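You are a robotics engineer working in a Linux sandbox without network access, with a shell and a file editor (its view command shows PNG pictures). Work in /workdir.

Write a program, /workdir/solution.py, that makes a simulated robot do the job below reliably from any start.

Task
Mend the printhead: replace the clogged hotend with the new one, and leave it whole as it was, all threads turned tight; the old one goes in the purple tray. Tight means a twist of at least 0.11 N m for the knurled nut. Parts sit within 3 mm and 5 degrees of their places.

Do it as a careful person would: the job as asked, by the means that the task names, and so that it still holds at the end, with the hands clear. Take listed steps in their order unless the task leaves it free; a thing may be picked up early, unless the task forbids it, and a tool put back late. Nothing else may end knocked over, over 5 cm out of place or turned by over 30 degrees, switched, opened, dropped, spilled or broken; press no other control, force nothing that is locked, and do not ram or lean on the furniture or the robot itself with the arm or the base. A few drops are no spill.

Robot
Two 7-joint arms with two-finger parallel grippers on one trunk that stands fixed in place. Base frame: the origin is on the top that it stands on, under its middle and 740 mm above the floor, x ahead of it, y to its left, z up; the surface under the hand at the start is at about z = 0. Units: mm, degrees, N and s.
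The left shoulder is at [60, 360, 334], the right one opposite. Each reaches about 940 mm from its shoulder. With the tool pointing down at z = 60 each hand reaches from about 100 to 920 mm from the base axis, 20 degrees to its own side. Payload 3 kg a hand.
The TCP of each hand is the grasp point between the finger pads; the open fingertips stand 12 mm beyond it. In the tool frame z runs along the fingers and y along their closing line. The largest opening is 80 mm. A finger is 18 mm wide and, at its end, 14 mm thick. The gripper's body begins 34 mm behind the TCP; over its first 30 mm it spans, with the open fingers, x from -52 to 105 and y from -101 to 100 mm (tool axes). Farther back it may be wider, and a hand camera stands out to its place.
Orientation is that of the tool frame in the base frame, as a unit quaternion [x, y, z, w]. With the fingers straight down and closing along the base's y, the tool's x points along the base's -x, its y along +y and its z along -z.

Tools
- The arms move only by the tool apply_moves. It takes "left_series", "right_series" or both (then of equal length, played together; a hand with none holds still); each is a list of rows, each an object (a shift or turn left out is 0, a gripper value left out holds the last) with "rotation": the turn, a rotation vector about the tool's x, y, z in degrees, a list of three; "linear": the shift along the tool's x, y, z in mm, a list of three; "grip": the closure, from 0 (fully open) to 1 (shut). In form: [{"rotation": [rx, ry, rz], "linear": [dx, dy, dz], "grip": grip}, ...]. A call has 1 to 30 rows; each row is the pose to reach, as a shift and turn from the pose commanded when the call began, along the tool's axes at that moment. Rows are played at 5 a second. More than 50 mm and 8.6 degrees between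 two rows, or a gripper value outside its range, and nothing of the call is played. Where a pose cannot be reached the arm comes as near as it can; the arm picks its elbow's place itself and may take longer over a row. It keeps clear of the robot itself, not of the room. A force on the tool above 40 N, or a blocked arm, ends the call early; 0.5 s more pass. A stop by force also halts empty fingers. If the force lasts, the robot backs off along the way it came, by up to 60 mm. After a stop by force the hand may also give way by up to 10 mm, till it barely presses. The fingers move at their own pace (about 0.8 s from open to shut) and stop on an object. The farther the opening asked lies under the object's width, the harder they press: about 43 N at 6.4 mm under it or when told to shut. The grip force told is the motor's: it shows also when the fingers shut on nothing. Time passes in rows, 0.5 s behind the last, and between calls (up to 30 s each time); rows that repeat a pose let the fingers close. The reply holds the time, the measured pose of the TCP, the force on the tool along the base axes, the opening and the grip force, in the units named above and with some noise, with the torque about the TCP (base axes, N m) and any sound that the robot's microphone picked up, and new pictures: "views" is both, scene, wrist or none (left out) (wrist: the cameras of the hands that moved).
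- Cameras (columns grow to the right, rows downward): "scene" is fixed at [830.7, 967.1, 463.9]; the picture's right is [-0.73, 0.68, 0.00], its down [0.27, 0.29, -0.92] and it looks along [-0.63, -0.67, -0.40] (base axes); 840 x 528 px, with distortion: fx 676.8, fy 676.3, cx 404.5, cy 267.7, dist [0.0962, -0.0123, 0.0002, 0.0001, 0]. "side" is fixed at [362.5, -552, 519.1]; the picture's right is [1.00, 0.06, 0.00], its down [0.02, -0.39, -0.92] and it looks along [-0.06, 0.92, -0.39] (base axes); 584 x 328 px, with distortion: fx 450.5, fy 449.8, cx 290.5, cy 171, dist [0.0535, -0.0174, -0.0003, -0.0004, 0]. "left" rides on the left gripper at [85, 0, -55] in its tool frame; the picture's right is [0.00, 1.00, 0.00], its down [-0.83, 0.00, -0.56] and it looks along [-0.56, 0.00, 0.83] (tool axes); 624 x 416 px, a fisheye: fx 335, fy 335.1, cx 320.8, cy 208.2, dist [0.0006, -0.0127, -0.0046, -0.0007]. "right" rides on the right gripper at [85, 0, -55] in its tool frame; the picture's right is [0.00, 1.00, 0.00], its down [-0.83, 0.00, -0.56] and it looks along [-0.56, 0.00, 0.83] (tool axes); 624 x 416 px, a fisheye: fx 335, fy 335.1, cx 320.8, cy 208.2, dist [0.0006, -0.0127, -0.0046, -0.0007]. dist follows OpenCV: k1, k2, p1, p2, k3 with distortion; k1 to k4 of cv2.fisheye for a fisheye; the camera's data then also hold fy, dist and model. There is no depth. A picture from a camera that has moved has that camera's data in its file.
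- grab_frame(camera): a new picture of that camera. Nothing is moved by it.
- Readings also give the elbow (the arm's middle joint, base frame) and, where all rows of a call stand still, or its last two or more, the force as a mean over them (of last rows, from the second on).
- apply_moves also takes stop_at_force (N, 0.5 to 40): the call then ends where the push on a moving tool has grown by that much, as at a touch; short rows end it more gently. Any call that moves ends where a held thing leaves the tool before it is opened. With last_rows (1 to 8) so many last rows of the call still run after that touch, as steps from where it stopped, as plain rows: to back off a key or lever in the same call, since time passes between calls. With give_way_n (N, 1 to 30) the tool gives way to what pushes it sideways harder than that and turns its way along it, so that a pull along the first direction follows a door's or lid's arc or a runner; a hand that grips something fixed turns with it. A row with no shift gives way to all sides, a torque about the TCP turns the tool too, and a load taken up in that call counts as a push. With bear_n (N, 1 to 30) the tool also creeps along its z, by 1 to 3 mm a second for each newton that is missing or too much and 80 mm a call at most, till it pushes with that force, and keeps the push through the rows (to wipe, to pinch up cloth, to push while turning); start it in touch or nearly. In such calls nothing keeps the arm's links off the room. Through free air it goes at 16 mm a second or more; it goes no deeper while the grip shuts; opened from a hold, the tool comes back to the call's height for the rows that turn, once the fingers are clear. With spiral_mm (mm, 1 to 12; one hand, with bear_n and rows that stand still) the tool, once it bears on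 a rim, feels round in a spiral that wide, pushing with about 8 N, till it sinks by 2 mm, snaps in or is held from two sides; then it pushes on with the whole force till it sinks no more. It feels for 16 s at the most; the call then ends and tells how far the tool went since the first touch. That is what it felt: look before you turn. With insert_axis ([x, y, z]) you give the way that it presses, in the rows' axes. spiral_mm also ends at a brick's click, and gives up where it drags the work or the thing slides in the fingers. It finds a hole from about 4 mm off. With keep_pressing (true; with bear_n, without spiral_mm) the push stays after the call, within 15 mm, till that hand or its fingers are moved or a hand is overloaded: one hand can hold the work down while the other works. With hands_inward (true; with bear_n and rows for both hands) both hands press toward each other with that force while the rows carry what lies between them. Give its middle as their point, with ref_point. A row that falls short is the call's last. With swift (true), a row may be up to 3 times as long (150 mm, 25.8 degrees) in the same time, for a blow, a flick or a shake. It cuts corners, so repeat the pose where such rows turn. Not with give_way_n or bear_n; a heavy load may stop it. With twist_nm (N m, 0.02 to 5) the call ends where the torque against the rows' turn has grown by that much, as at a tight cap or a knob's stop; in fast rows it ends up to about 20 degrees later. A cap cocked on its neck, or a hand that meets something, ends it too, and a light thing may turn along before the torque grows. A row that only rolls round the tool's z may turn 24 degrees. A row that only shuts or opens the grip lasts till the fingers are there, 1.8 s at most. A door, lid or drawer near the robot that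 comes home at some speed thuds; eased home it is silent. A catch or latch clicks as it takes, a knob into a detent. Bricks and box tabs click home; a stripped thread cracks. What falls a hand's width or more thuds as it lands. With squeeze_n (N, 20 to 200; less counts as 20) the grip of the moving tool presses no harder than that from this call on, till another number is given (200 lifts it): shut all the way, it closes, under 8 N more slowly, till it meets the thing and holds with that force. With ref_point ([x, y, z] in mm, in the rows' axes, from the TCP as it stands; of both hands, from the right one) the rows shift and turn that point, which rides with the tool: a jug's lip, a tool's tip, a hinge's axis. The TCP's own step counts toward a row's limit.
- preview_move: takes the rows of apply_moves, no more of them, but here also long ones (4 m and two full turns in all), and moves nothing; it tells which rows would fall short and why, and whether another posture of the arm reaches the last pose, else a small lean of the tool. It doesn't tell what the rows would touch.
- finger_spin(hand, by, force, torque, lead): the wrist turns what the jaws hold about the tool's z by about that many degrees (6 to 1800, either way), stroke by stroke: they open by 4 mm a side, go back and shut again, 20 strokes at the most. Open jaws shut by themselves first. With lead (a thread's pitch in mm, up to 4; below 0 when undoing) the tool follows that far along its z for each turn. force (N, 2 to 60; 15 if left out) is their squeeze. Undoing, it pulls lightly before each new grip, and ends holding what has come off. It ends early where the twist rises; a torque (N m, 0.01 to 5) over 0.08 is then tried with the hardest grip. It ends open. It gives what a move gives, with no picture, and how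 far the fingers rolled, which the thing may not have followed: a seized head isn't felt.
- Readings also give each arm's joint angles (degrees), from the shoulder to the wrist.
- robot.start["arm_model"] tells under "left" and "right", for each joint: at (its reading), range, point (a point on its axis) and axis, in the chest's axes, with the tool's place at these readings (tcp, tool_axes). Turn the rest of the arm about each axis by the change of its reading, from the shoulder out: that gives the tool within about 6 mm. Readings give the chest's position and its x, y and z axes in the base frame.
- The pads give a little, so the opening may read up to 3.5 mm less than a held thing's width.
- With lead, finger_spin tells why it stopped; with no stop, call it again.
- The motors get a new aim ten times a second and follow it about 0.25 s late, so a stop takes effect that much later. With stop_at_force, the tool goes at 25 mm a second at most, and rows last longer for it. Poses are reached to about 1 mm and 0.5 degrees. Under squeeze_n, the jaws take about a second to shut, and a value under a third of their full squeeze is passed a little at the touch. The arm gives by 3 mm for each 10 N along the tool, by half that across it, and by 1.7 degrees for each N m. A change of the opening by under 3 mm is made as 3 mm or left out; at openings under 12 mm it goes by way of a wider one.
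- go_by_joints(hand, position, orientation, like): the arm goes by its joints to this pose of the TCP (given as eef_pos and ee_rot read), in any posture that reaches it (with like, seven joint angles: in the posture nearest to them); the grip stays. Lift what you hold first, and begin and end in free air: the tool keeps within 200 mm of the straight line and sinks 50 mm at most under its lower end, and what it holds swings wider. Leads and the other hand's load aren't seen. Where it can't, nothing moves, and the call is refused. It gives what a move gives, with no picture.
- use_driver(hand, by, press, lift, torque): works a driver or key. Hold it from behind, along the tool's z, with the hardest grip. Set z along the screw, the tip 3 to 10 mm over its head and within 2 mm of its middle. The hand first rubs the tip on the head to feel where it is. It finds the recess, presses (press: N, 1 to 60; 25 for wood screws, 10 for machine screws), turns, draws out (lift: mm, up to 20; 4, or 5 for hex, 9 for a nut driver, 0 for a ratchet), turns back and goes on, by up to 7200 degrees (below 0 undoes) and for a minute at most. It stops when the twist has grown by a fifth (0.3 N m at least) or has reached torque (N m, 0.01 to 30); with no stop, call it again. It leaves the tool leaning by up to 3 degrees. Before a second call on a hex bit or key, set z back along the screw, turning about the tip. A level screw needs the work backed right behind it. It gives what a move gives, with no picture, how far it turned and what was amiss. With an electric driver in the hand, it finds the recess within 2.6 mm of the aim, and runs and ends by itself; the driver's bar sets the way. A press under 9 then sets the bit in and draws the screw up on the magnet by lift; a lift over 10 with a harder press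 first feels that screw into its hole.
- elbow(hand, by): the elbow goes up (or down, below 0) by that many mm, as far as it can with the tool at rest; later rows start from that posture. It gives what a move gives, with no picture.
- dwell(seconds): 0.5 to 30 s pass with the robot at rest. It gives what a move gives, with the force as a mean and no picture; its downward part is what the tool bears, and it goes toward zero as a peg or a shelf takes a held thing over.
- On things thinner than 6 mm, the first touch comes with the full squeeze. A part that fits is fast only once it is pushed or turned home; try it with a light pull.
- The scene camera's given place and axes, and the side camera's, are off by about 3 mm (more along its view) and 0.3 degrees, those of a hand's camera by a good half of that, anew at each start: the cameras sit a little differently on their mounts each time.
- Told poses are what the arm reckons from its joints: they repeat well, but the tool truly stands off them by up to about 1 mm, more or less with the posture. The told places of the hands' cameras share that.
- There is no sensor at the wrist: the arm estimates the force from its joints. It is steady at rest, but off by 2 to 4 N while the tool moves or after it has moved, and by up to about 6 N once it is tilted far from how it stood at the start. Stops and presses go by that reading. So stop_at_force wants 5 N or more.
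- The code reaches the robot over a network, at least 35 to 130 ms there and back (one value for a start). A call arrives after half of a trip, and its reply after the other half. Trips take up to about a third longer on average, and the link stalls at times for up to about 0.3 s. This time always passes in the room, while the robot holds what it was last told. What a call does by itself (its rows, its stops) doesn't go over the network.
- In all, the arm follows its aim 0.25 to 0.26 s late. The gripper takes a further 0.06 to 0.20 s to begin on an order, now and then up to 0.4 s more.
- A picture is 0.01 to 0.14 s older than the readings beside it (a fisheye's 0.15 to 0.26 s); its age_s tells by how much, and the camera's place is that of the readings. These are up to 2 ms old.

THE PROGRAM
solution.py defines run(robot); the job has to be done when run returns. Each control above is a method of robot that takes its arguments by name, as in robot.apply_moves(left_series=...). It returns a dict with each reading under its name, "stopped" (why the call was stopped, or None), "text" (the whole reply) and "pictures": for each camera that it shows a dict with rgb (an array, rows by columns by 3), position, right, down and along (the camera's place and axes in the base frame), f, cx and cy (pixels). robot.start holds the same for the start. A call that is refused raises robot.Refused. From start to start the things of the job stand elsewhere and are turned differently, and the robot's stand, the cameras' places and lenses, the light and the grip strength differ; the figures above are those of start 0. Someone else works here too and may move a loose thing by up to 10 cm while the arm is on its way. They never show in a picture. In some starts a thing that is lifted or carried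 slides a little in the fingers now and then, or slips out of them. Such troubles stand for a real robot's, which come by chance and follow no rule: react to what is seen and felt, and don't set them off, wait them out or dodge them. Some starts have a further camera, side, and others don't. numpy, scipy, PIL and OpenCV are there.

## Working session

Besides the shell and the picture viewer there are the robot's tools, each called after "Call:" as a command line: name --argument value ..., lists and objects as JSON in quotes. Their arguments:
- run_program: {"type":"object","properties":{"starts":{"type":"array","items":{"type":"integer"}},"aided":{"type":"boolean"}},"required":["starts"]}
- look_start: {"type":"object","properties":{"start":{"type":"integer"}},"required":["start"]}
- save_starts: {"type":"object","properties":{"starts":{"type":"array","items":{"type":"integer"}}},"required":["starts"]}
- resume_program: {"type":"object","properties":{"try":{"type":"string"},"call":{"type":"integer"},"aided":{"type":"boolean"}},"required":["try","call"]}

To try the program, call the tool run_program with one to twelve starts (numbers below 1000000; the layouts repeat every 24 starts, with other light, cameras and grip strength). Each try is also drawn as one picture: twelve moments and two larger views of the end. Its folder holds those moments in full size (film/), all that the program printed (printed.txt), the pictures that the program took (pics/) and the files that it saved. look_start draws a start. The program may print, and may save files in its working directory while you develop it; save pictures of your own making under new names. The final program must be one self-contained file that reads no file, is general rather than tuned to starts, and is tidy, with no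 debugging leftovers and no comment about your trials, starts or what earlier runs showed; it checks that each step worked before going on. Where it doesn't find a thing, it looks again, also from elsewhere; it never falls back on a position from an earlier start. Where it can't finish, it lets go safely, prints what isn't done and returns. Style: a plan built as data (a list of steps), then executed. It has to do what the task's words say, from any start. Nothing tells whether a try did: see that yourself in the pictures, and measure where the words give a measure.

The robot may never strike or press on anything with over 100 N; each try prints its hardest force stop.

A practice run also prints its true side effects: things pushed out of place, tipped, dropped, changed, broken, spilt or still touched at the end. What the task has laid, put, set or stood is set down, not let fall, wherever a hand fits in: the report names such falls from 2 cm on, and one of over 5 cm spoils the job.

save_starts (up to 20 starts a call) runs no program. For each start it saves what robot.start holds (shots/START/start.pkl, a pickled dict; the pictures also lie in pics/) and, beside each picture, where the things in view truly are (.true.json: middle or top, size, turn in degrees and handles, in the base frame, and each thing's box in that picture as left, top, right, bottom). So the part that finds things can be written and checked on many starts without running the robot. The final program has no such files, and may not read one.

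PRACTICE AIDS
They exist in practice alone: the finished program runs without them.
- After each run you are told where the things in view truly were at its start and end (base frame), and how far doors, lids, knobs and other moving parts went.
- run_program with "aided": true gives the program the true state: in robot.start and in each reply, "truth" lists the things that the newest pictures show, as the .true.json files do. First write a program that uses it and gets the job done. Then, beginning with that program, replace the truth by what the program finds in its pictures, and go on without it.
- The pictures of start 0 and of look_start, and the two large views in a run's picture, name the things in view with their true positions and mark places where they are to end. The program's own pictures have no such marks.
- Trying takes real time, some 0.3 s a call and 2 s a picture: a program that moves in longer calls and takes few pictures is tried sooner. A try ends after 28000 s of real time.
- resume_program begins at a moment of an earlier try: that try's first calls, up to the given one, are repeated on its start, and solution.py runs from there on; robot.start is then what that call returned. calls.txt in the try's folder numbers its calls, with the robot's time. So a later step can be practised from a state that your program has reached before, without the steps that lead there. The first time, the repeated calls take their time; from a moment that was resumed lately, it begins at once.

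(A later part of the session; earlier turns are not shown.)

```bash
cd /workdir/src; cat j_job.py
```

```text
# ------------------------------------------------------------------------------------- the job

# A way to take a thing: the tool's pose on it, after the thing has been turned by `skew` about its z.
Hold = namedtuple('Hold', 'cost arm grasp skew width')

# Bearing, distance and pitch of the views that cover the table.
SURVEY = {'left': ((45, 470, 35), (0, 560, 25), (-50, 450, 40)),
          'right': ((25, 520, 25), (-15, 620, 25), (-55, 450, 40))}
AHEAD = np.array([400., 0., 0.])  # the middle of what the hands can reach
PALM_ON_STUD = 71  # a TCP height on the head that the palm lets it reach everywhere
NUDGES = ((0, 0), (0, 0), (0, 1.2), (0, -1.2), (1, 0), (-1, 0), (0, 2.4), (0, -2.4))  # for a part that does not go down
LEANS = (0, -10, 10, -20, 20, -35, 35, 50)
RELAY = 3.5  # what it costs to set a thing down on the way and take it anew
SLIDE = 8  # what it costs to slide the head there and back


def opening_for(thing, hold):
    return min(hold.width + 14 + abs(hold.skew) * (thing.period > 0 and abs(hold.skew) < 90) / 2, 80)


class Mover:
    """Takes the hands to the things, and the things to their places on the table."""

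    def __init__(self, robot):
        self.robot, self.things = robot, make_things()
        self.head, self.tray = self.things['carriage'], self.things['tray']
        self.arms = [Arm(robot, 'left'), Arm(robot, 'right')]
        self.planner, self.eyes = Planner(list(self.things.values()), self.arms), Eyes(self.things)
        self.shifts, self.attempt = itertools.cycle((0, 20, -12)), 0

    def travel(self, arm, goal):
        """Take an arm to a posture; the other one makes room first."""
        for other in self.arms:
            if other is not arm and goal is not arm.rest and np.abs(other.joints - other.rest).max() > 40:
                self.travel(other, other.rest)
        arm.rise()
        arm.refused.clear()
        for _ in range(4):
            way = self.planner.route(arm, goal)
            if way is None:
                break
            if all(arm.swing(joints) for joints in way):
                return
            if np.abs(arm.joints - goal).max() < 20:
                break
        arm.awkward.append(goal)
        raise Trouble(f'the {arm.hand} arm finds no way')

    def touched(self, thing, tool):
        """What the hand may come close to when it takes or leaves a thing at this pose."""
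        return [thing] + [other for other in (self.head, self.tray)
                          if other.distance(tool[:3, 3] * [1, 1, 0] + 14 * UP) < -7]

    def reach(self, arm, thing, tool, opening=None):
        touching = self.touched(thing, tool)
        opening = opening or (arm.opening if arm.load else thing.width) + 12
        return self.planner.reach(arm, tool, opening, touching, OVER_STUDS if self.head in touching else 70)

    def approach(self, arm, thing, tool, opening=None):
        """Bring a hand over the pose at which it is to take or leave a thing."""
        if arm.load:
            arm.rise()
        above = raised(tool, arm.aim[2, 3] - tool[2, 3])
        reach = self.reach(arm, thing, tool, opening)
        if reach.joints is None:
            raise Trouble(f'the {arm.hand} hand does not get at the {thing.name}')
        if np.abs(motion(arm.aim, above)).max() > 12 or np.abs(arm.joints - reach.joints).max() > 45:
            self.travel(arm, reach.joints)
        way = line(arm.aim, tool, 40)
        if arm.reachable(way) < len(way):
            arm.awkward.append(reach.joints)
            self.planner.blocked.append(tool)
            raise Trouble(f'the {arm.hand} hand does not get down to the {thing.name}')

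    def survey(self):
        """Pictures of the whole table from high up, each time from somewhat other places."""
        shift, views = next(self.shifts), []
        for arm in self.arms:
            for bearing, distance, pitch in SURVEY[arm.hand]:
                self.travel(arm, outlook(arm.hand, bearing + shift, distance, 430, pitch))
                views.append(arm.look())
        return views

    def views_of(self, point):
        """Pictures of a point's surroundings, from up to three sides."""
        views = []
        options = [(cost + arm.doubt, arm, joints) for arm in self.arms if not arm.load
                   for cost, joints in self.planner.viewpoints(arm, point)]
        for _, arm, joints in sorted(options, key=lambda option: option[0])[:3]:
            self.travel(arm, joints)
            views.append(arm.look(80))
        return views

    def find(self, thing):
        """Look for a thing round the place where it was, and then ever farther afield."""
        middle = thing.place[:3, 3]
        views = self.views_of(middle)
        if not (views and self.eyes.spot(views, thing, middle, 260, PLAIN)):
            views += self.survey()
            region = (AHEAD, 800) if thing.origin is None else (middle, 350 + 60 * self.attempt)
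            if not self.eyes.spot(views, thing, *region):
                self.eyes.false_leads.clear()
                raise Trouble(f'the {thing.name} is nowhere to be seen')
        if norm(thing.place[:2, 3] - middle[:2]) > 120:
            views += self.views_of(thing.place[:3, 3])
        self.planner.room.learn(views, self.things.values())

    def holds(self, thing, leans=LEANS, tilts=(0, -14, 14)):
        """The ways in which a thing may be taken from the table; long things turn into line between the fingers."""
        turns, skews = (0, 180), (0, -20, 20, -40, 40) if 'hotend' in thing.name else (0,)
        if not thing.period:
            turns, skews = (0,), range(0, 360, 30)
        holds = []
        for number, (turn, y, width) in enumerate(thing.grips):
            for about, lean, tilt in itertools.product(turns, leans, tilts):
                grasp = thing.grasp(turn + about, y, lean, tilt)
                cost = number / 2 + about / 200 + (abs(lean) + abs(tilt)) / 10
                holds += [Hold(cost + abs(skew) * (thing.period > 0) / 10, arm, grasp, skew, width)
                          for arm in self.arms for skew in skews]
        return holds

    def square_holds(self, thing, arms):
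        """The ways in which these arms may hold a thing for the work on the head."""
        turns, skews = ((0, 180), (0,)) if thing.period else ((0,), range(0, 360, 30))
        return [Hold(turn / 200, arm, thing.square_grasp(turn), skew, thing.width)
                for arm, turn, skew in itertools.product(arms, turns, skews)]

    def hold_cost(self, thing, place, hold):
        tool, opening = place @ pose(rz=hold.skew) @ hold.grasp, opening_for(thing, hold)
        cost, hand = self.reach(hold.arm, thing, tool, opening).cost, hand_balls(opening)
        for bed in self.touched(thing, tool)[1:]:
            if bed not in (thing, thing.holder):
                gaps = bed.shape.distance(carry(inv(bed.place) @ tool, hand[:, :3])) - hand[:, 3]
                cost += np.maximum(2 - gaps, 0).sum() / 3
        return cost

    def best_hold(self, thing, place, holds):
        return cheapest(holds, lambda *way: self.hold_cost(thing, place, Hold(0, *way)))

    def hover(self, thing, hold):
        """Bring the open hand close over a thing, and take a picture."""
        tool = thing.place @ pose(rz=hold.skew) @ hold.grasp
        self.approach(hold.arm, thing, tool, opening_for(thing, hold))
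        lowest = OVER_STUDS if self.head in self.touched(thing, tool) else 52
        hold.arm.move(raised(tool, max(lowest - tool[2, 3], 38)), opening=opening_for(thing, hold))
        return hold.arm.look()

    def visit(self, thing, holds, limit=np.inf):
        """See exactly where a thing lies, from a hand that can take it; returns the hold, if any is in reach."""
        for _ in range(4):
            expected = thing.place
            cost, hold = self.best_hold(thing, expected, holds)
            if cost >= limit:
                return None
            self.eyes.locate(self.hover(thing, hold), thing, hold.arm.doubt)
            shift = np.abs(motion(expected, thing.place)).max()
            if shift < 4 or shift < 12 and self.hold_cost(thing, thing.place, hold) < cost + 1:
                return hold
        raise Trouble(f'the {thing.name} does not keep still')

    def straddle(self, arm, thing, tool, lowest=0.):
        """Go down with the open fingers on both sides of a thing, at least to `lowest` if not to the pose."""
        arm.move(raised(tool, arm.aim[2, 3] - tool[2, 3]))
        if arm.feel(tool, 9) and arm.aim[2, 3] > max(tool[2, 3] + 3, lowest):
            self.planner.blocked.append(tool)
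            raise Trouble(f'the fingers do not get round the {thing.name}')

    def close_on(self, arm, thing, place, width):
        """Grip a thing, which thereby comes to lie at `place`."""
        arm.grip(width - (4 if thing.period else 3))
        if arm.squeeze < 6 or abs(arm.opening - width + 1) > 3:
            arm.grip(width + 10)
            self.planner.blocked.append(arm.aim)
            raise Trouble(f'the fingers have not got the {thing.name}')
        thing.put(place, arm)
        arm.load = thing

    def let_go(self, thing, holder=None):
        arm, thing.holder.load = thing.holder, None
        thing.put(thing.place if holder else level(thing.place, self.eyes.floor(thing)), holder)
        arm.grip(arm.opening + 10)

    def pick(self, thing, holds, limit=np.inf):
        """Take a thing from the table with one of these holds; returns it, if any was in reach."""
        hold = self.visit(thing, holds, limit)
        if hold:
            place = thing.place @ pose(rz=hold.skew)
            self.straddle(hold.arm, thing, place @ hold.grasp)
            self.close_on(hold.arm, thing, place, hold.width)
        return hold

    def take(self, thing, holds):
        """Get a thing into a hand with one of these holds, moving it to a better place first if that pays."""
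        if thing.holder not in self.arms:
            others = self.holds(thing)
            relayed = RELAY + min(hold.cost for hold in holds) + self.best_hold(thing, thing.place, others)[0]
            hold = self.pick(thing, holds, relayed)
            if hold:
                return hold
            if not self.pick(thing, others):
                raise Trouble(f'no hand gets at the {thing.name}')
        self.set_down(thing, holds)
        hold = self.pick(thing, holds)
        if not hold:
            raise Trouble(f'no hand can take the {thing.name} the right way')
        return hold

    def lower(self, thing, place):
        """Lower the held thing until it rests at a place."""
        arm, tool = thing.holder, place @ inv(thing.offset)
        arm.move(raised(tool, arm.aim[2, 3] - tool[2, 3]))
        arm.move(raised(tool, min(32, arm.aim[2, 3] - tool[2, 3])))
        if arm.feel(raised(tool, -.5), 8) and arm.aim[2, 3] > tool[2, 3] + 12:
            raise Trouble(f'something is under the {thing.name}')

    def set_down(self, thing, holds=()):
        """Put the held thing on a bare spot of the table, where one of these `holds` can take it again."""
        arm, grasp = thing.holder, inv(thing.offset)

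        def price(place):
            cost = self.reach(arm, thing, place @ grasp).cost
            return cost + self.best_hold(thing, place, holds)[0] - least if holds and cost < np.inf else cost

        least = min([hold.cost for hold in holds], default=0)
        takers = [hold.arm for hold in holds if hold.cost == least][:1]
        options = [(cost + abs(wrap(turn)) / 300, level(spot @ pose(rz=yaw_of(thing.place) + turn), self.eyes.table))
                   for cost, spot in self.planner.spots(thing, self.head.place[:3, 3], {arm, *takers})
                   for turn in range(0, 360, 45)]
        option = cheapest(options, price)[1]
        if option is None:
            raise Trouble(f'there is no room for the {thing.name} on the table')
        self.approach(arm, thing, option[1] @ grasp)
        self.lower(thing, option[1])
        self.let_go(thing)
        arm.move(raised(arm.aim, 38))
        if not thing.fallen:
            self.eyes.locate(arm.look(), thing, arm.doubt)

    def bring(self, thing, places, holds):
        """Carry a thing over one of these places, setting it down on the way if its hold has to change."""
        def best_place(arm, grasp):
            return cheapest([(0, place) for place in places], lambda place: self.reach(arm, thing, place @ grasp).cost)

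        grasps = {(hold.arm, hold.grasp.tobytes()): hold.grasp for hold in holds}
        costs = {key: best_place(key[0], grasp)[0] for key, grasp in grasps.items()}
        holds = [hold._replace(cost=hold.cost + costs[hold.arm, hold.grasp.tobytes()]) for hold in holds]
        relayed = RELAY + min(hold.cost for hold in holds)
        if thing.holder not in self.arms or best_place(thing.holder, inv(thing.offset))[0] >= relayed:
            self.take(thing, holds)
        option = best_place(thing.holder, inv(thing.offset))[1]
        if option is None:
            self.set_down(thing)
            raise Trouble(f'the {thing.name} cannot be brought to its place')
        self.approach(thing.holder, thing, option[1] @ inv(thing.offset))
        return option[1]

    # ---- things that have fallen

    def inspect(self, thing):
        """Look closely at a fallen thing, from up to three sides; tells whether it lies flat or in its seat."""
        views, turns = [], []
        for _ in range(3):
            holds = [Hold(abs(lean) / 10 + arm.doubt + sum(max(100 - abs(wrap(turn - other)), 0) / 10 for other in turns),
                          arm, raised(thing.grasp(0, 0, lean), 20), turn, 50)
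                     for arm in self.arms for turn in range(0, 360, 30) for lean in LEANS]
            hold = cheapest(holds, lambda arm, grasp, turn, _: self.reach(
                arm, thing, thing.place @ pose(rz=turn) @ grasp, 80).cost)[1]
            if hold is None:
                raise self.eyes.miss(thing, f'no hand gets at the {thing.name}')
            views.append(self.hover(thing, hold))
            turns.append(hold.skew)
            if self.eyes.identify(views[-1], thing, hold.arm.doubt):
                return True
        self.eyes.estimate(views, thing)
        return False

    def rescue(self, thing):
        """Lift a thing off whatever it is propped up on."""
        hold = self.best_hold(thing, thing.place, [hold for hold in self.holds(thing) if not hold.skew])[1]
        if hold is None:
            raise self.eyes.miss(thing, f'no hand gets at the {thing.name}')
        arm, tool, opening = hold.arm, thing.place @ hold.grasp, min(hold.width + 20, 80)
        self.approach(arm, thing, tool, opening)
        arm.grip(opening)
        self.straddle(arm, thing, tool, tool[2, 3] + 14)
        self.close_on(arm, thing, thing.place, hold.width)
        if arm.feel(raised(arm.aim, 30), 16, 0):
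            self.let_go(thing)
            raise self.eyes.miss(thing, f'the {thing.name} is caught')

    def feel_block(self, hotend):
        """Tell by the width of its heater block whether a hotend lies upright, which hardly shows in a picture."""
        arm = self.take(hotend, [hold for hold in self.holds(hotend) if hold.width == BLOCK_GRIP[2]]).arm
        hotend.lay(hotend.sides[int(arm.opening > BLOCK_GRIP[2] + .7)])
        self.let_go(hotend)
        arm.rise()

    def examine(self, thing):
        """Find a thing that is lost; if it may have fallen, get it to lie flat, and see on which side."""
        for _ in range(4):
            if thing.lost:
                self.find(thing)
            if thing.holder is self.head or not thing.fallen:
                return
            if thing.holder:
                self.set_down(thing)
            if not self.inspect(thing):
                self.rescue(thing)
            elif not thing.holder:
                if thing.name == 'new hotend':
                    self.feel_block(thing)
                thing.fallen = False
        raise Trouble(f'the {thing.name} does not lie flat')

    def tip_back(self, thing):
        """Give a thing a quarter turn: take it with the hand leaning one way, and leave it leaning the other."""
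        def grasps():
            more = 10 * (thing.height > 40)
            return [[thing.grasp(turn + about, y, lean) for lean in (55 + more, -25 - more)[::way]]
                    for about, way in ((0, 1), (180, -1))]

        turn, y, width = thing.grips[-1]
        hold = self.take(thing, [Hold(0, arm, grasp, skew, width) for grasp, _ in grasps()
                                 for arm in self.arms for skew in range(0, 360, thing.period or 30)])
        way = [np.allclose(grasp, hold.grasp) for grasp, _ in grasps()].index(True)
        thing.lay(thing.sides[thing.sides.index(thing.side) - 1])
        thing.offset, thing.fallen = inv(grasps()[way][1]), True
        self.set_down(thing)

    def stand_up(self, thing):
        """See to it that a thing is in a hand or on the table, the right way up."""
        for _ in range(4):
            self.examine(thing)
            if thing.holder is self.head:
                raise Trouble(f'the {thing.name} has fallen onto the head')
            if thing.side is thing.upright:
                return
            self.tip_back(thing)
        raise Trouble(f'the {thing.name} does not stand up')
```

```bash
cd /workdir/src; cat k_steps.py
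```

```text
class Job(Mover):
    """The steps of the repair. Each can be begun again, from whatever state a trouble has left."""

    def __init__(self, robot):
        super().__init__(robot)
        self.team, self.worker, self.home = [], None, None

    # ---- getting ready

    def look_round(self, _):
        """Find the head, the tray and the new hotend, and what else stands on the table."""
        views = self.survey()
        loose = [self.head, self.tray, self.things['new hotend']]
        for part in self.things.values():
            if part not in loose:
                part.holder, part.offset, part.sure = self.head, part.seat, True
        for thing in loose:
            if not self.eyes.spot(views, thing, AHEAD, 800):
                raise Trouble(f'the {thing.name} is nowhere to be seen')
        for part in self.things.values():
            part.lost = False
        self.planner.room.learn(views, loose)

    def work_costs(self, arm):
        """How awkward each part on the head is for an arm; a nut wants room for the hand all round."""
        parts = [part for part in self.things.values() if part.holder is self.head]
        costs = [[hold.cost + self.hold_cost(part, part.place, hold) for hold in self.square_holds(part, [arm])]
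                 for part in parts]
        return [min(some) if part.period else (min(some) + np.minimum(some, 8).mean()) / 2
                for part, some in zip(parts, costs)]

    def sliding_holds(self, goal):
        """The holds on the head's motor, each with what it costs to get to a pose with it."""
        holds = [Hold(-lean / 10, arm, self.head.square_grasp(0) @ pose(ry=lean), 0, self.head.width)
                 for arm in self.arms for lean in (0, -15, -30)]
        return [hold._replace(cost=hold.cost + self.hold_cost(self.head, goal, hold)) for hold in holds]

    def slide_head(self, goal):
        """Take the head by its motor and slide it over the table."""
        head = self.head
        hold = self.visit(head, self.sliding_holds(goal))
        if hold is None:
            raise Trouble('no hand can slide the head')
        arm, place = hold.arm, head.place
        self.home = place if self.home is None else self.home
        self.straddle(arm, head, place @ hold.grasp)
        self.close_on(arm, head, place, hold.width)
        try:
            way = line(arm.aim, level(goal, place[2, 3]) @ inv(place) @ arm.aim, 6)
            arm.play([(tool, None) for tool in way[:arm.reachable(way[:30])]])
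        finally:
            if head.holder:
                self.let_go(head)
        arm.rise()
        self.eyes.locate(arm.look(), head, arm.doubt)
        if norm((head.place - goal)[:2, 3]) > 25:
            raise Trouble('the head has not slid far enough')

    def make_room(self, head):
        """Slide the head a little way, if the hands get at it much better there."""
        def price(goal):
            head.put(goal)
            cost = min(sum(self.work_costs(arm)) for arm in self.arms)
            head.put(start)
            return cost + (0 if goal is start else self.best_hold(head, start, self.sliding_holds(goal))[0] / 4)

        if head.lost:
            self.find(head)
        start = head.place
        goals = [(SLIDE + far / 40, pose(*far * way) @ start)
                 for far in (40, 80, 120) for way in circle(np.arange(0, 360, 30))]
        option = cheapest([(0, start)] + [goal for goal in goals if self.planner.can_slide(head, goal[1])], price)[1]
        if option and option[1] is not start:
            self.slide_head(option[1])

    def put_back(self, head):
        if head.lost:
            self.find(head)
        if self.home is not None and norm((head.place - self.home)[:2, 3]) > 25:
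            self.slide_head(self.home)

    def measure_head(self, head):
        """Choose the hands for the work on the head, and measure the head with their cameras."""
        if head.lost:
            self.find(head)
        costs = np.array([self.work_costs(arm) for arm in self.arms])
        team = min([0, 1], [0], [1], key=lambda team: costs[team].min(0).sum() + 15 * len(team))
        self.team = [self.arms[k] for k in team]
        for arm in self.team:
            self.calibrate(arm)

    def calibrate(self, arm):
        """Look at the head with the hand rolled in different ways."""
        head = self.head
        views, places, turns = [], [], []
        for _ in range(4):
            tools = {turn: head.place @ pose(z=OVER_STUDS, rz=turn - 90) @ pose(ry=180) for turn in range(0, 360, 30)}
            options = [(abs(wrap(turn)) / 180 + sum(max(110 - abs(wrap(turn - other)), 0) / 8 for other in turns), turn)
                       for turn in tools if turn not in turns]
            option = cheapest(options, lambda turn: self.reach(arm, head, tools[turn]).cost)[1]
            if option:
                self.travel(arm, self.reach(arm, head, tools[option[1]]).joints)
                views.append(arm.look(60))
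                places.append(self.eyes.locate(views[-1], head, 3))
                turns.append(option[1])
        if len(views) < 2:
            raise Trouble('no hand gets at the head')
        self.eyes.calibrate(arm, views, places)

    # ---- work on the head

    def over(self, thing, skew=0.):
        """Bring the open hand over a part on the head and look; returns the tool's pose on the part."""
        if self.head.lost:
            self.find(self.head)
        hold = self.best_hold(thing, thing.place, self.square_holds(thing, self.team))[1]
        if hold is None:
            raise Trouble(f'no hand gets at the {thing.name}')
        self.worker, grasp = hold.arm, pose(rz=hold.skew + skew) @ hold.grasp
        self.approach(self.worker, thing, thing.place @ grasp)
        tool = thing.place @ grasp
        self.worker.move(raised(tool, self.eyes.table + OVER_STUDS - tool[2, 3]))
        self.eyes.follow_head(self.worker.look(thing.width + (8 if thing.width < 30 else 12)))
        return level(thing.place, thing.place[2, 3]) @ grasp

    def palm_limit(self, thing):
        """The TCP height below which the palm may meet a stud, as it does over the parts that are off the middle."""
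        return self.eyes.table + PALM_ON_STUD * (abs(thing.seat[1, 3]) > 10)

    def unseat(self, thing):
        """Take a part straight up from the head, if it is there."""
        self.examine(thing)
        if thing.holder is not self.head:
            return
        thing.offset, skew = thing.seat, (3.5, 5, 2)[self.attempt % 3] if 'hotend' in thing.name else 0
        tool, arm = self.over(thing, skew), self.worker
        self.straddle(arm, thing, tool, self.palm_limit(thing))
        self.close_on(arm, thing, thing.place @ pose(rz=skew), thing.width)
        if arm.feel(raised(arm.aim, min(self.eyes.table + STUD_TOP + 3 - thing.place[2, 3], 60)), 16, 0):
            self.let_go(thing, self.head)
            raise Trouble(f'the {thing.name} is stuck on the head')
        arm.rise()

    def aligned(self, thing, z, nudge=(0, 0)):
        """The upright pose of the tool that holds a part over its seat, with its underside at height `z`."""
        arm = thing.holder
        seat = self.head.place @ pose(*thing.seat[:2, 3] + nudge, z)
        tool = level(arm.aim, 0) @ pose(ry=180)
        if thing.period:
            tool = pose(rz=yaw_of(seat) - yaw_of(tool @ thing.offset)) @ tool
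        return pose(*(seat - tool @ thing.offset)[:3, 3]) @ tool

    def sinks(self, thing, z, nudge):
        """Lower the held part over its seat; tells whether it got down to a height, or as far as the palm lets it."""
        arm, goal = thing.holder, self.aligned(thing, z, nudge)
        arm.feel(goal, 12)
        return arm.aim[2, 3] < max(goal[2, 3] + 2.5, self.palm_limit(thing))

    def check_load(self, view, thing):
        """Set a part down, to take it anew, if it has shifted in the fingers."""
        if not self.eyes.follow_load(view, thing):
            self.set_down(thing)
            raise Trouble(f'the {thing.name} sat askew in the fingers')

    def thread_on(self, thing, depth):
        """Bring a part to the head and lower it over the studs, until its underside is at `depth`."""
        if self.head.lost:
            self.find(self.head)
        self.stand_up(thing)
        seats = [self.head.place @ thing.seat @ pose(rz=turn) for turn in ((0,) if thing.period else range(0, 360, 30))]
        self.bring(thing, seats, self.square_holds(thing, self.team))
        arm = self.worker = thing.holder
        for nudge in NUDGES:
            arm.move(self.aligned(thing, STUD_TOP + 10), 10)
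            view = arm.look()
            self.check_load(view, thing)
            self.eyes.follow_head(view)
            arm.move(self.aligned(thing, STUD_TOP + 3, nudge), 4)
            if all(self.sinks(thing, z, nudge) for z in (STUD_TOP - 12, depth) if z >= depth):
                return
        raise Trouble(f'the {thing.name} does not go down on the head')

    def seated(self, thing):
        """Look whether a part sits in its place on the head."""
        arm = self.worker
        arm.move(raised(arm.aim, self.eyes.table + OVER_STUDS - 7 - arm.aim[2, 3]))
        for shift in (0, 20):
            arm.move(arm.aim @ pose(shift))
            view = arm.look(max(thing.width + 9, 40))
            self.eyes.follow_head(view)
            if self.eyes.follow_part(view, thing):
                miss = motion(thing.seat, thing.offset)
                return norm(miss[:3]) < 2.8 and norm(miss[3:5]) < 4
        return False

    # ---- nuts

    def roll_range(self):
        """How far the hand can roll from where it is, both ways; rolling up tightens."""
        arm, ends = self.worker, []
        for way in (-1, 1):
            rolls, sense = way * np.arange(12, 265, 12), way * MIRROR[arm.hand][1]
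            joints = arm.joints + np.outer(sense * np.abs(rolls), np.eye(7)[6])
            free = (sense * (joints[:, 6] + 45) < 132) & (self.planner.sweep(arm, joints, [self.head]) > 8)
            tools = [arm.aim @ pose(rz=roll) for roll in rolls[:np.cumprod(free).sum()]]
            ends.append(12 * way * arm.reachable(tools) if tools else 0)
        if ends[1] - ends[0] < 48:
            arm.awkward.append(arm.joints)
            raise Trouble('the hand has no room to turn')
        return ends

    def strokes(self, nut, way):
        """Turn a nut, stroke by stroke; after each, with the nut still gripped, yields its height over its seat."""
        arm, (start, end) = self.worker, self.roll_range()[::way]
        axis, roll = arm.aim, 0
        while True:
            back, forth = (np.linspace(a, b, int(np.ceil(abs(b - a) / 24)) + 1) for a, b in ((roll, start), (start, end)))
            height = (nut.offset - nut.seat)[2, 3]
            grip = nut.width - (5 if height < .3 else 3)
            arm.play([(axis @ pose(rz=angle), nut.width + 7) for angle in back]
                     + [(axis @ pose(z=(angle - start) * PITCH / 360, rz=angle), grip) for angle in forth])
            if arm.squeeze < 4:
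                nut.lose()
                raise Trouble(f'the {nut.name} is not on its stud')
            rise = (start - end) * PITCH / 360
            axis, roll, nut.offset = raised(axis, rise), end, raised(nut.offset, rise)
            yield height + rise

    def comes_off(self, nut):
        """Pull lightly at the gripped nut; if it comes off, the hand keeps it."""
        arm, before = self.worker, self.worker.aim
        place = level(before, nut.place[2, 3]) @ pose(rz=90)
        if arm.feel(raised(before, 10), 7, 10):
            arm.move(before)
            return False
        nut.put(arm.place @ inv(before) @ place, arm)
        arm.load = nut
        return True

    # ---- the steps

    def undo(self, nut):
        self.examine(nut)
        if nut.holder is self.head:
            tool = self.over(nut)
            self.straddle(self.worker, nut, tool)
            for height in self.strokes(nut, -1):
                if height > THREAD and self.comes_off(nut):
                    break
                if height > THREAD + 2:
                    nut.offset = raised(nut.offset, -2)
                    raise Trouble(f'the {nut.name} does not come off')
        if nut.holder:
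            self.set_down(nut)

    def take_off(self, thing):
        self.unseat(thing)
        if thing.holder:
            self.set_down(thing)

    def discard(self, thing):
        self.unseat(thing)
        if self.tray.lost:
            self.find(self.tray)
        expected = self.tray.place
        places = [expected @ pose(z=TRAY_FLOOR, rz=turn) for turn in range(0, 360, 30)]
        place = self.bring(thing, places, self.holds(thing, (0,), (0,)))
        arm = thing.holder
        self.eyes.locate(arm.look(), self.tray, arm.doubt)
        shift = (self.tray.place - expected)[:3, 3]
        if norm(shift) > 20:
            raise Trouble('the tray has moved')
        self.lower(thing, pose(*shift[:2]) @ place)
        self.let_go(thing, self.tray)
        arm.move(raised(arm.aim, 38))
        if self.eyes.match(arm.look(), thing, thing.place, (8, 8, 0, 0, 0, 12), (2, 2, 3, 0, 0, 2))[0] < .7 * RECOGNISED:
            thing.lose()
            raise Trouble(f'the {thing.name} is not in the tray')

    def put_on(self, thing):
        self.unseat(thing)
        self.thread_on(thing, thing.seat[2, 3])
        self.let_go(thing, self.head)
        thing.offset = thing.seat
        if not self.seated(thing):
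            raise Trouble(f'the {thing.name} does not sit in its place')

    def fasten(self, nut):
        self.examine(nut)
        if nut.holder is self.head:
            tool = self.over(nut)
            self.straddle(self.worker, nut, tool)
        else:
            self.thread_on(nut, nut.seat[2, 3] + THREAD)
            self.check_load(self.worker.look(), nut)
            self.let_go(nut, self.head)
            nut.offset = raised(nut.seat, THREAD)
            tool = level(self.worker.aim, 0) @ pose(ry=180)
            self.worker.move(pose(*(nut.place - tool)[:3, 3] + nut.grip_height * UP) @ tool)
        arm, caught = self.worker, False
        for height in self.strokes(nut, 1):
            if not caught and height < THREAD - 1:
                if self.comes_off(nut):
                    raise Trouble(f'the {nut.name} has not caught the thread')
                caught = True
            if height < -.9:
                break
        nut.offset = nut.seat
        arm.grip(nut.width + 7)
        tight = any(arm.tighten(TIGHT) for _ in range(3))
        if not (self.seated(nut) and tight):
            nut.offset = raised(nut.seat, max((nut.offset - nut.seat)[2, 3], 0))
            raise Trouble(f'the {nut.name} is not tight')

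    def withdraw(self, _):
        for arm in self.arms:
            if np.abs(arm.joints - arm.rest).max() > 40:
                self.travel(arm, arm.rest)

    # ---- troubles

    def back_off(self):
        """After a trouble: open an empty hand a little, and go up."""
        for arm in self.arms:
            if not arm.load and arm.squeeze > 4:
                arm.grip(min(arm.opening + 9, 80))
            arm.rise()

    def empty_hands(self, _):
        self.back_off()
        for arm in self.arms:
            if arm.load:
                self.set_down(arm.load)

    def give_up(self):
        """Leave everything at rest, with the hands clear."""
        perform(self, Job.empty_hands, 'carriage', 'set down what the hands hold')
        perform(self, Job.withdraw, 'carriage', 'take the hands away')


TIGHT = .14  # N m, with a margin over the 0.11 that is asked for
ATTEMPTS = 8

PLAN = [
    (Job.look_round, 'carriage', 'find the things'),
    (Job.make_room, 'carriage', 'get the head into easy reach'),
    (Job.measure_head, 'carriage', 'measure the head'),
    (Job.undo, 'front nut', 'undo the front nut'),
    (Job.undo, 'rear nut', 'undo the rear nut'),
    (Job.take_off, 'grille', 'take off the grille'),
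    (Job.take_off, 'fan', 'take off the fan'),
    (Job.take_off, 'shroud', 'take off the shroud'),
    (Job.take_off, 'duct', 'take off the cooling duct'),
    (Job.take_off, 'clamp', 'take off the neck clamp'),
    (Job.discard, 'old hotend', 'put the clogged hotend in the purple tray'),
    (Job.put_on, 'new hotend', 'put in the new hotend'),
    (Job.put_on, 'clamp', 'put on the neck clamp'),
    (Job.put_on, 'duct', 'put on the cooling duct'),
    (Job.put_on, 'shroud', 'put on the shroud'),
    (Job.put_on, 'fan', 'put on the fan'),
    (Job.put_on, 'grille', 'put on the grille'),
    (Job.fasten, 'rear nut', 'turn the rear nut tight'),
    (Job.fasten, 'front nut', 'turn the front nut tight'),
    (Job.put_back, 'carriage', 'leave the head where it stood'),
    (Job.withdraw, 'carriage', 'take the hands away'),
]


def perform(job, step, name, words):
    """Do one step of the plan, beginning it again after a trouble; tells whether it is done."""
    for job.attempt in range(ATTEMPTS):
        try:
            if job.attempt:
                job.back_off()
            step(job, job.things[name])
            return True
        except Exception as trouble:
            print(f'Trying to {words}: {trouble}')
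    return False


def run(robot):
    job = Job(robot)
    for number, step in enumerate(PLAN):
        if not perform(job, *step):
            job.give_up()
            print('Not done:', '; '.join(words for _, _, words in PLAN[number:]))
            return
    print('The printhead is mended.')
```

```bash
cd /workdir/src; cat a_geometry.py e_kinematics.py c_things.py
```

```text
"""Replace the clogged hotend of a printhead and put the head together again.

Units are mm, degrees and N. A pose is a 4 x 4 matrix in the base frame. Each thing has its own
frame, with the origin under its middle; on the head, +y points from the nozzle to the motor.
"""
import copy
import itertools
import re
from collections import namedtuple

import cv2
import numpy as np
from numpy.linalg import inv, norm
from scipy import ndimage
from scipy.spatial.transform import Rotation


class Trouble(Exception):
    """A step has not worked."""


# ------------------------------------------------------------------------------------ geometry

UP = np.array([0., 0., 1.])


def pose(x=0., y=0., z=0., rx=0., ry=0., rz=0.):
    """A shift and a rotation vector as a matrix."""
    matrix = np.eye(4)
    matrix[:3, :3] = Rotation.from_rotvec([rx, ry, rz], degrees=True).as_matrix()
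    matrix[:3, 3] = x, y, z
    return matrix


def raised(matrix, by):
    return pose(z=by) @ matrix


def motion(start, end):
    """The shift and the rotation vector from one pose to another, in the axes of the first."""
    step = inv(start) @ end
    return np.r_[step[:3, 3], Rotation.from_matrix(step[:3, :3]).as_rotvec(degrees=True)]


def line(start, end, step):
    """Poses along the straight way, at most `step` mm and 8 degrees apart."""
    way = motion(start, end)
    count = int(max(norm(way[:3]) / step, norm(way[3:]) / 8)) + 1
    return [start @ pose(*way * (k + 1) / count) for k in range(count)]


def carry(matrix, points):
    return np.asarray(points, float) @ matrix[:3, :3].T + matrix[:3, 3]


def unit(vectors):
    return vectors / (norm(vectors, axis=-1, keepdims=True) + 1e-12)


def dot(a, b):
    return (a * b).sum(-1)


def circle(degrees):
    return np.stack([np.cos(np.radians(degrees)), np.sin(np.radians(degrees))], -1)


def yaw_of(matrix):
    return np.degrees(np.arctan2(-matrix[0, 1], matrix[1, 1]))


def wrap(degrees, period=360.):
    return (degrees + period / 2) % period - period / 2


def level(matrix, z):
    """The pose with the same place and heading that stands upright at height `z`."""
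    return pose(*matrix[:2, 3], z, rz=yaw_of(matrix))


# ---------------------------------------------------------------------------------- kinematics

# The right arm; the left one is its mirror image.
SHOULDER = np.array([60., -360., 334.])
MIRROR = {'right': np.array([1., 1., 1.]), 'left': np.array([1., -1., 1.])}
LOWEST, HIGHEST = np.array([[-164, -99, -164, 6, -164, -33, -209], [164, 99, 164, 174, 164, 179, 119.]])
UPPER_ARM, FOREARM, ELBOW_OFFSET, WRIST_OFFSET, HAND_LENGTH = 316, 384, 82.5, 88, 207

# For each joint: its axis, its place on the link before, and balls (x, y, z, radius) that fill its own link.
LINKS = (
    ('z', (0, 0, 0), ((0, 0, -150, 58), (0, -36, -76, 60), (0, -72, 0, 57), (0, 0, 0, 57))),
    ('y', (0, 0, 0), ((0, 72, 0, 57), (0, 36, 76, 60), (0, 0, 150, 58))),
    ('z', (0, 0, 0), ((0, 0, 220, 58), (41, 28, 268, 62), (ELBOW_OFFSET, 55, UPPER_ARM, 57))),
    ('y', (ELBOW_OFFSET, 0, UPPER_ARM), ((0, -55, 0, 57), (-41, -28, 50, 60), (-ELBOW_OFFSET, 0, 110, 58))),
    ('z', (-ELBOW_OFFSET, 0, FOREARM), ((0, 15, -205, 58), (0, 55, -135, 48), (0, 72, -65, 45), (0, 75, 0, 55))),
    ('y', (0, 0, 0), ((0, 0, 0, 50), (-WRIST_OFFSET, 0, -30, 47))),
    ('z', (-WRIST_OFFSET, 0, 0), ((0, 0, 65, 48),)),
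)
RADII = [ball[3] for _, _, balls in LINKS for ball in balls]
TRUNK, FOLDING = 8, 15  # the balls before the first of these are the shoulder; those from the second on can meet it


def angle_about(axis, start, end):
    return np.degrees(np.arctan2(dot(np.cross(start, end), axis), dot(start, end)))


def postures(hand, tool):
    """All joint angles that reach a pose, one row for each degree of the last joint and each branch."""
    mirror = MIRROR[hand]
    axes = mirror[:, None] * tool[:3, :3] * mirror
    rolls = np.arange(LOWEST[6], HIGHEST[6])
    wrist_branch, shoulder_branch = np.repeat([[1, -1, 1, -1], [1, 1, -1, -1]], len(rolls), 1)[..., None]
    rolls = np.tile(rolls, 4)
    outward = circle(180 - rolls) @ axes[:, :2].T
    sixth = np.cross(outward, axes[:, 2])
    span = mirror * tool[:3, 3] - HAND_LENGTH * axes[:, 2] - WRIST_OFFSET * outward - SHOULDER
    length, span = norm(span, axis=1, keepdims=True), unit(span)
    upper, lower = np.hypot(UPPER_ARM, ELBOW_OFFSET), np.hypot(FOREARM, ELBOW_OFFSET)
    with np.errstate(invalid='ignore'):
        at_wrist, at_shoulder = (np.arccos((length ** 2 + near ** 2 - far ** 2) / (2 * length * near))
                                 + np.arcsin(ELBOW_OFFSET / near) for near, far in ((lower, upper), (upper, lower)))
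        flat = span - dot(span, sixth)[:, None] * sixth
        share = np.cos(at_wrist) / norm(flat, axis=1, keepdims=True)
        fifth = share * unit(flat) + wrist_branch * np.sqrt(1 - share ** 2) * np.cross(sixth, unit(flat))
    fourth = unit(np.cross(span, fifth))
    third = np.cos(at_shoulder) * span + np.sin(at_shoulder) * np.cross(span, fourth)
    second = shoulder_branch * unit(np.cross(UP, third))
    joints = np.c_[angle_about(UP, [0, 1, 0], second), angle_about(second, UP, third),
                   angle_about(third, second, fourth), np.degrees(at_wrist + at_shoulder),
                   angle_about(fifth, fourth, sixth), angle_about(sixth, fifth, axes[:, 2]), rolls]
    return joints[((joints >= LOWEST) & (joints <= HIGHEST)).all(1)]


def thinned(joints, step):
    """Those of a run of postures that are about `step` degrees apart."""
    run = np.cumsum(np.minimum(norm(np.diff(joints, axis=0, prepend=np.inf), axis=1), step))
    return joints[np.unique(run // step, return_index=True)[1]]


def skeleton(hand, joints):
    """For rows of joint angles: the poses of the tool, and the balls that fill the arm."""
    mirror, turn, origin, centres = MIRROR[hand], np.eye(3), SHOULDER, []
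    for angles, (axis, offset, balls) in zip(joints.T, LINKS):
        origin = origin + turn @ offset
        turn = turn @ Rotation.from_euler(axis, angles[:, None], degrees=True).as_matrix()
        centres.append(origin[..., None, :] + np.array(balls)[:, :3] @ turn.swapaxes(1, 2))
    tools = np.tile(np.eye(4), (len(joints), 1, 1))
    tools[:, :3, :3] = mirror[:, None] * turn * mirror
    tools[:, :3, 3] = mirror * (origin + HAND_LENGTH * turn[..., 2])
    return tools, np.dstack([mirror * np.concatenate(centres, 1), np.tile(RADII, (len(joints), 1))])


def hand_balls(opening):
    """Balls that fill the wrist, the camera, the palm and, the last four, the fingers, in the tool frame."""
    balls = [(0, 0, -195, 46), (0, 0, -66, 32), (-38, 0, -80, 22), (50, 0, -80, 18), (90, 0, -60, 24)]
    for y, z, radius in ((42, -66, 32), (80, -78, 28), (84, -52, 20),
                         (opening / 2 + 17, -20, 15), (opening / 2 + 7, 1, 11)):
        balls += [(0, y, z, radius), (0, -y, z, radius)]
    return np.array(balls, float)


def ball_gaps(some, others):
    """The free space between each of some balls and the nearest of the others."""
    some, others = some[..., :, None, :], others[..., None, :, :]
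    return (norm(some[..., :3] - others[..., :3], axis=-1) - some[..., 3] - others[..., 3]).min(-1)


def outlook(hand, bearing, distance, height, pitch=0.):
    """The plain posture for a tool that looks down, at a bearing from its shoulder towards its own side."""
    shoulder = MIRROR[hand] * SHOULDER
    turn = pose(*shoulder[:2], height, rz=bearing * np.sign(shoulder[1]))
    joints = postures(hand, turn @ pose(distance, ry=180 + pitch))
    return joints[(joints ** 2 @ [.5, 0, 1, 0, 1, 0, 0]).argmin()]


def direct(hand, start, end):
    """Whether the tool keeps near the straight line while the joints go from one posture to another."""
    path = skeleton(hand, np.linspace(start, end, 15))[0][:, :3, 3]
    wide = norm(path - np.linspace(path[0], path[-1], 15), axis=1).max()
    return wide < 160 and path[:, 2].min() > path[[0, -1], 2].min() - 38


def strain(joints):
    """How awkward each posture is: twisted, or close to the end of a joint's range."""
    room = np.minimum(joints - LOWEST, HIGHEST - joints)
    twist = np.abs(joints[:, 2]) / 60 + np.abs(joints[:, 4]) / 60
    return twist + (np.maximum(1 - room / [20, 20, 20, 10, 12, 8, 30], 0) ** 2).sum(1) * 6


# -------------------------------------------------------------------------------------- things

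STUDS = ((-20, 20), (20, -20))
STUD_TOP = 101
PITCH = .7
THREAD = 4.3  # how far a nut rises till it is free
BLOCK_GRIP = 0, -23, 19  # on a hotend's heater block, which is 2 mm higher than wide
TRAY_FLOOR = 4


def polyline(corners, count):
    corners = np.array(corners, float)
    return np.array([[*(a + share * (b - a)), *unit(b - a)]
                     for a, b in zip(corners, corners[1:]) for share in (np.arange(count) + .5) / count])


def carriage_shape():
    solids = [box('dark', 57.7, -53.7, 101.7, 0, 13, corner=8.5, edges='tb'),
              box('green', 30.5, -32, 92, 24, 31, edges=''),
              box('green', 26, -32, -14, 31, 45, edges=''), box('green', 26, 14, 26, 31, 45, edges=''),
              box('pale', 21, 45, 87, 31, 66, corner=5.3, edges='t'), ring(8.87, 66, y=66), ring(5.5, 66, y=66)]
    solids += [ring(2.57, 67, x, 66 + y) for x in (-15.46, 15.46) for y in (-15.46, 15.46)]
    return Shape(solids + [post(None, 2, 45, STUD_TOP, x, y, '') for x, y in STUDS])


def plate_shape(colour, half, height, rings=(), lines=np.zeros((0, 6))):
    holes = [ring(2.28, z, x, y) for x in (-20, 20) for y in (-20, 20) for z in (0, height)]
    return Shape([box(colour, half, -half, half, 0, height, corner=3.1), *holes, *rings], lines)


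def honeycomb():
    cells = [8.59 * np.array([a + b / 2, .866 * b]) for a in range(-2, 3) for b in range(-2, 3) if abs(a + b) < 3]
    return np.array([[*(cell + 3.25 * n), 7.9, -n[1], n[0], 0] for cell in cells for n in circle(np.arange(0, 360, 60))])


def bridge_shape(colour, front, gap, arch, horns=()):
    """A bar on two legs, with a hole through each leg."""
    solids = [box(colour, 26, front, 6, arch, 13.7, edges='ts'), ring(2.39, 13.7, -20), ring(2.39, 13.7, 20)]
    solids += [box(colour, (26 - gap) / 2, front, 6, 0, arch, x=side * (26 + gap) / 2, edges='bs') for side in (-1, 1)]
    lines = [polyline([(-gap, y, arch), (gap, y, arch)], 6) for y in (front, 6)]
    lines += [polyline([(side * x, y, 10.8) for x, y in horns], 2) for side in (-1, 1) if horns]
    return Shape(solids, np.vstack(lines))


def hotend_shape(colour):
    return Shape([box(colour, 9.3, -27.5, -16.3, 1, 21.6, corner=.8), barrel('steel', 10.9, -12.2, 12.85),
                  barrel('steel', 7.9, 14, 17.8, 'ts'), barrel('steel', 5, 17.8, 23.8, ''),
                  barrel('steel', 7.9, 23.8, 27.8)])


# A way in which a thing can lie. `bulk` encloses it, `period` is the turn after which it looks the
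# same, and `grips` are where the fingers can close on it: (turn about z, y of the middle, width).
Side = namedtuple('Side', 'shape bulk period grips', defaults=((),))


def tumbling(upright, spin=0.):
    """The sides that a thing lies on as it is tipped over its x axis: upright, on edge and upside down."""
    solid, sides = upright.bulk.solids[0], [upright]
    middle = carry(solid.frame, [0, 0, solid.top / 2])
    for angle, period in ((90, 360), (180, upright.period)):
        turn = pose(rx=angle) @ pose(rz=spin)
        x, y, z = np.abs(turn[:3, :3] @ [*solid.core + solid.corner, solid.top / 2])
        sides.append(Side(upright.shape.placed(raised(turn @ pose(*-middle), z)),
                          Shape([box(None, x, -y, y, 0, 2 * z)]), period, [(0, 0, 2 * x)]))
    return sides


class Thing:
    """A thing of the job, and where it is known to be: on the table, on the head or in a hand.

    The first of its `sides` is the upright one; a quarter turn in a side's last grip leads to the one before.
    `seat` is its pose on the head, and `grip_height` that of the TCP when it is held for the work there.
    """

    def __init__(self, name, sides, seat=None, grip_height=14.):
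        self.name, self.sides, self.upright, self.seat, self.grip_height = name, sides, sides[0], seat, grip_height
        self.holder = self.offset = self.origin = None
        self.lost, self.sure, self.fallen = True, False, False
        self.lay(self.upright)
        self.radius = max(norm(carry(s.frame, np.c_[s.rim, 0 * s.rim[:, 0]]), axis=1).max() for s in self.bulk.solids)

    def lay(self, side):
        self.side, (self.shape, self.bulk, self.period, self.grips) = side, side
        self.width, self.height = side.grips[0][2] if side.grips else 0, side.bulk.solids[0].top

    @property
    def place(self):
        return self.holder.place @ self.offset if self.holder else self.offset

    def put(self, place, holder=None):
        self.holder, self.offset = holder, inv(holder.place) @ place if holder else place
        self.lost, self.sure = False, True

    def suppose(self, place):
        """Take a place on the table for the thing's, till it has been seen there from nearby."""
        self.origin = level(self.place, 0) if self.sure else self.origin
        self.holder, self.offset, self.lost, self.sure = None, place, False, False

    def lose(self):
        """Take note that the thing has to be looked for, round the place where it last was for sure."""
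        self.suppose(level(self.place, 0) if self.sure or self.origin is None else self.origin)
        self.lost, self.fallen = True, len(self.sides) > 1

    def heading(self, place):
        """Of the headings in which the thing looks as at this pose, the one nearest to what it last had."""
        last = yaw_of(self.place if self.sure or self.origin is None else self.origin)
        return last + (wrap(yaw_of(place) - last, self.period) if self.period else 0)

    def grasp(self, turn=0., y=0., lean=0., tilt=0.):
        """A deep grasp on the table, in the thing's frame; at turn 0 the camera is on its +y side.

        The hand leans about the fingers' closing line, away from the camera, and tilts along it.
        """
        tool = pose(0, y, self.height / 2, rz=turn - 90) @ pose(rx=tilt) @ pose(ry=180 + lean) @ pose(z=-5)
        tips = carry(tool, [(x, side * (self.width / 2 + 16), 12) for x in (-9, 9) for side in (-1, 1)])
        return raised(tool, max(1.5 - tips[:, 2].min(), 0))

    def square_grasp(self, turn):
        """The upright grasp that also serves on the head."""
        return pose(0, self.grips[0][1], self.grip_height, rz=turn - 90) @ pose(ry=180)

    def distance(self, points):
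        return self.bulk.distance(carry(inv(self.place), points))


def carriage():
    bulk = [box(None, 58, -54, 102, 0, 13), box(None, 31, -45, 92, 0, 67), box(None, 29, -29, 29, 0, 104)]
    return Thing('carriage', [Side(carriage_shape(), Shape(bulk), 360, [(0, 68, 42)])], grip_height=62)


def tray():
    solids = [box('purple', 70, -55, 55, 26.59, 27, corner=12, edges='t')]
    for side in (-1, 1):
        solids += [box(None, 2, -47, 47, 0, 27, x=68 * side, edges=''),
                   box(None, 62, 53 * side - 2, 53 * side + 2, 0, 27, edges='')]
    return Thing('tray', [Side(Shape(solids), Shape([box(None, 70, -55, 55, 0, 28, corner=12)]), 180)])


def hotend(name, colour):
    grips = [(0, 0, 22), (0, 8, 22), BLOCK_GRIP, (90, -3.5, 63)]
    upright = Side(hotend_shape(colour), Shape([box(None, 11, -35, 28, 0, 22)]), 360, grips)
    rolled = upright._replace(shape=upright.shape.placed(pose(z=11, ry=90) @ pose(z=-11)))
    return Thing(name, [upright, rolled], pose(0, -.3, 34), 21.5)


def clamp():
    upright = Side(bridge_shape('blue', -6, 9, 8.25), Shape([box(None, 26, -6, 6, 0, 14)]), 180,
                   [(0, 0, 52), (90, 0, 12)])
    return Thing('clamp', tumbling(upright), pose(0, 20, 45), 17.5)


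def duct():
    shape = bridge_shape('orange', -16, 11.7, 11.6, ((25.5, -16), (15.7, -23.8), (7.3, -23.8), (11.7, -16)))
    upright = Side(shape, Shape([box(None, 26, -24, 6, 0, 14)]), 360, [(0, -3, 52)])
    return Thing('duct', tumbling(upright, 180), pose(0, -20, 45), 17.5)


def plate(name, shape, half, height, period, seat):
    grips = [(turn, 0, 2 * half) for turn in (0, 90)]
    upright = Side(shape, Shape([box(None, half, -half, half, 0, height)]), period, grips)
    return Thing(name, tumbling(upright), pose(z=seat))


def knurled_nut(name, stud):
    shape = Shape([post('brass', 8.65, 3, 11.85), post('brass', 5, 0, 3, edges='b'), ring(2.15, 11.85), ring(2.15, 0)])
    return Thing(name, tumbling(Side(shape, Shape([post(None, 9, 0, 12)]), 0, [(0, 0, 18)])), pose(*stud, 92))


def make_things():
    shroud = plate_shape('green', 26.45, 9.5, [ring(19, 9.5, colour='wood'), ring(19, 0)])
    fan = plate_shape('black', 24.85, 14.65, [ring(23.5, 14.65), ring(9.1, 14.6, colour='brass')])
    grille = plate_shape('pale', 25, 7.9, lines=honeycomb())
    things = [carriage(), tray(), hotend('new hotend', 'red'), hotend('old hotend', 'black'), clamp(), duct(),
              plate('shroud', shroud, 26.5, 10, 90, 59), plate('fan', fan, 25, 15, 90, 69),
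              plate('grille', grille, 25, 8, 180, 84),
              knurled_nut('rear nut', STUDS[0]), knurled_nut('front nut', STUDS[1])]
    return {thing.name: thing for thing in things}
```

```bash
ls /tmp/bash_jobs.1000/f2d68da2d857; cat /tmp/bash_jobs.1000/f2d68da2d857/stdout | tail -20 | cut -c1-250; wc /tmp/before.txt; cat /workdir/dev/all.sh; cat /workdir/dev/bg.sh
```

```text
pid
stderr
stdout
waiter
0 0 0 /tmp/before.txt
#!/bin/bash
# usage: all.sh "layouts A" "layouts B" [opts]
cd /workdir/dev; A=$1; B=$2; shift 2
export OMP_NUM_THREADS=1 OPENBLAS_NUM_THREADS=1
python3 -u mock.py $A "$@" > /tmp/a.txt 2>&1 &
python3 -u mock.py $B "$@" > /tmp/b.txt 2>&1; wait; cat /tmp/a.txt /tmp/b.txt
#!/bin/bash
# background mock on all layouts, one core
cd /workdir/dev; export OMP_NUM_THREADS=1 OPENBLAS_NUM_THREADS=1
out=$1; shift
nohup nice -n 15 python3 -u mock.py "$@" -v > /tmp/mk/$out.txt 2>&1 &
```

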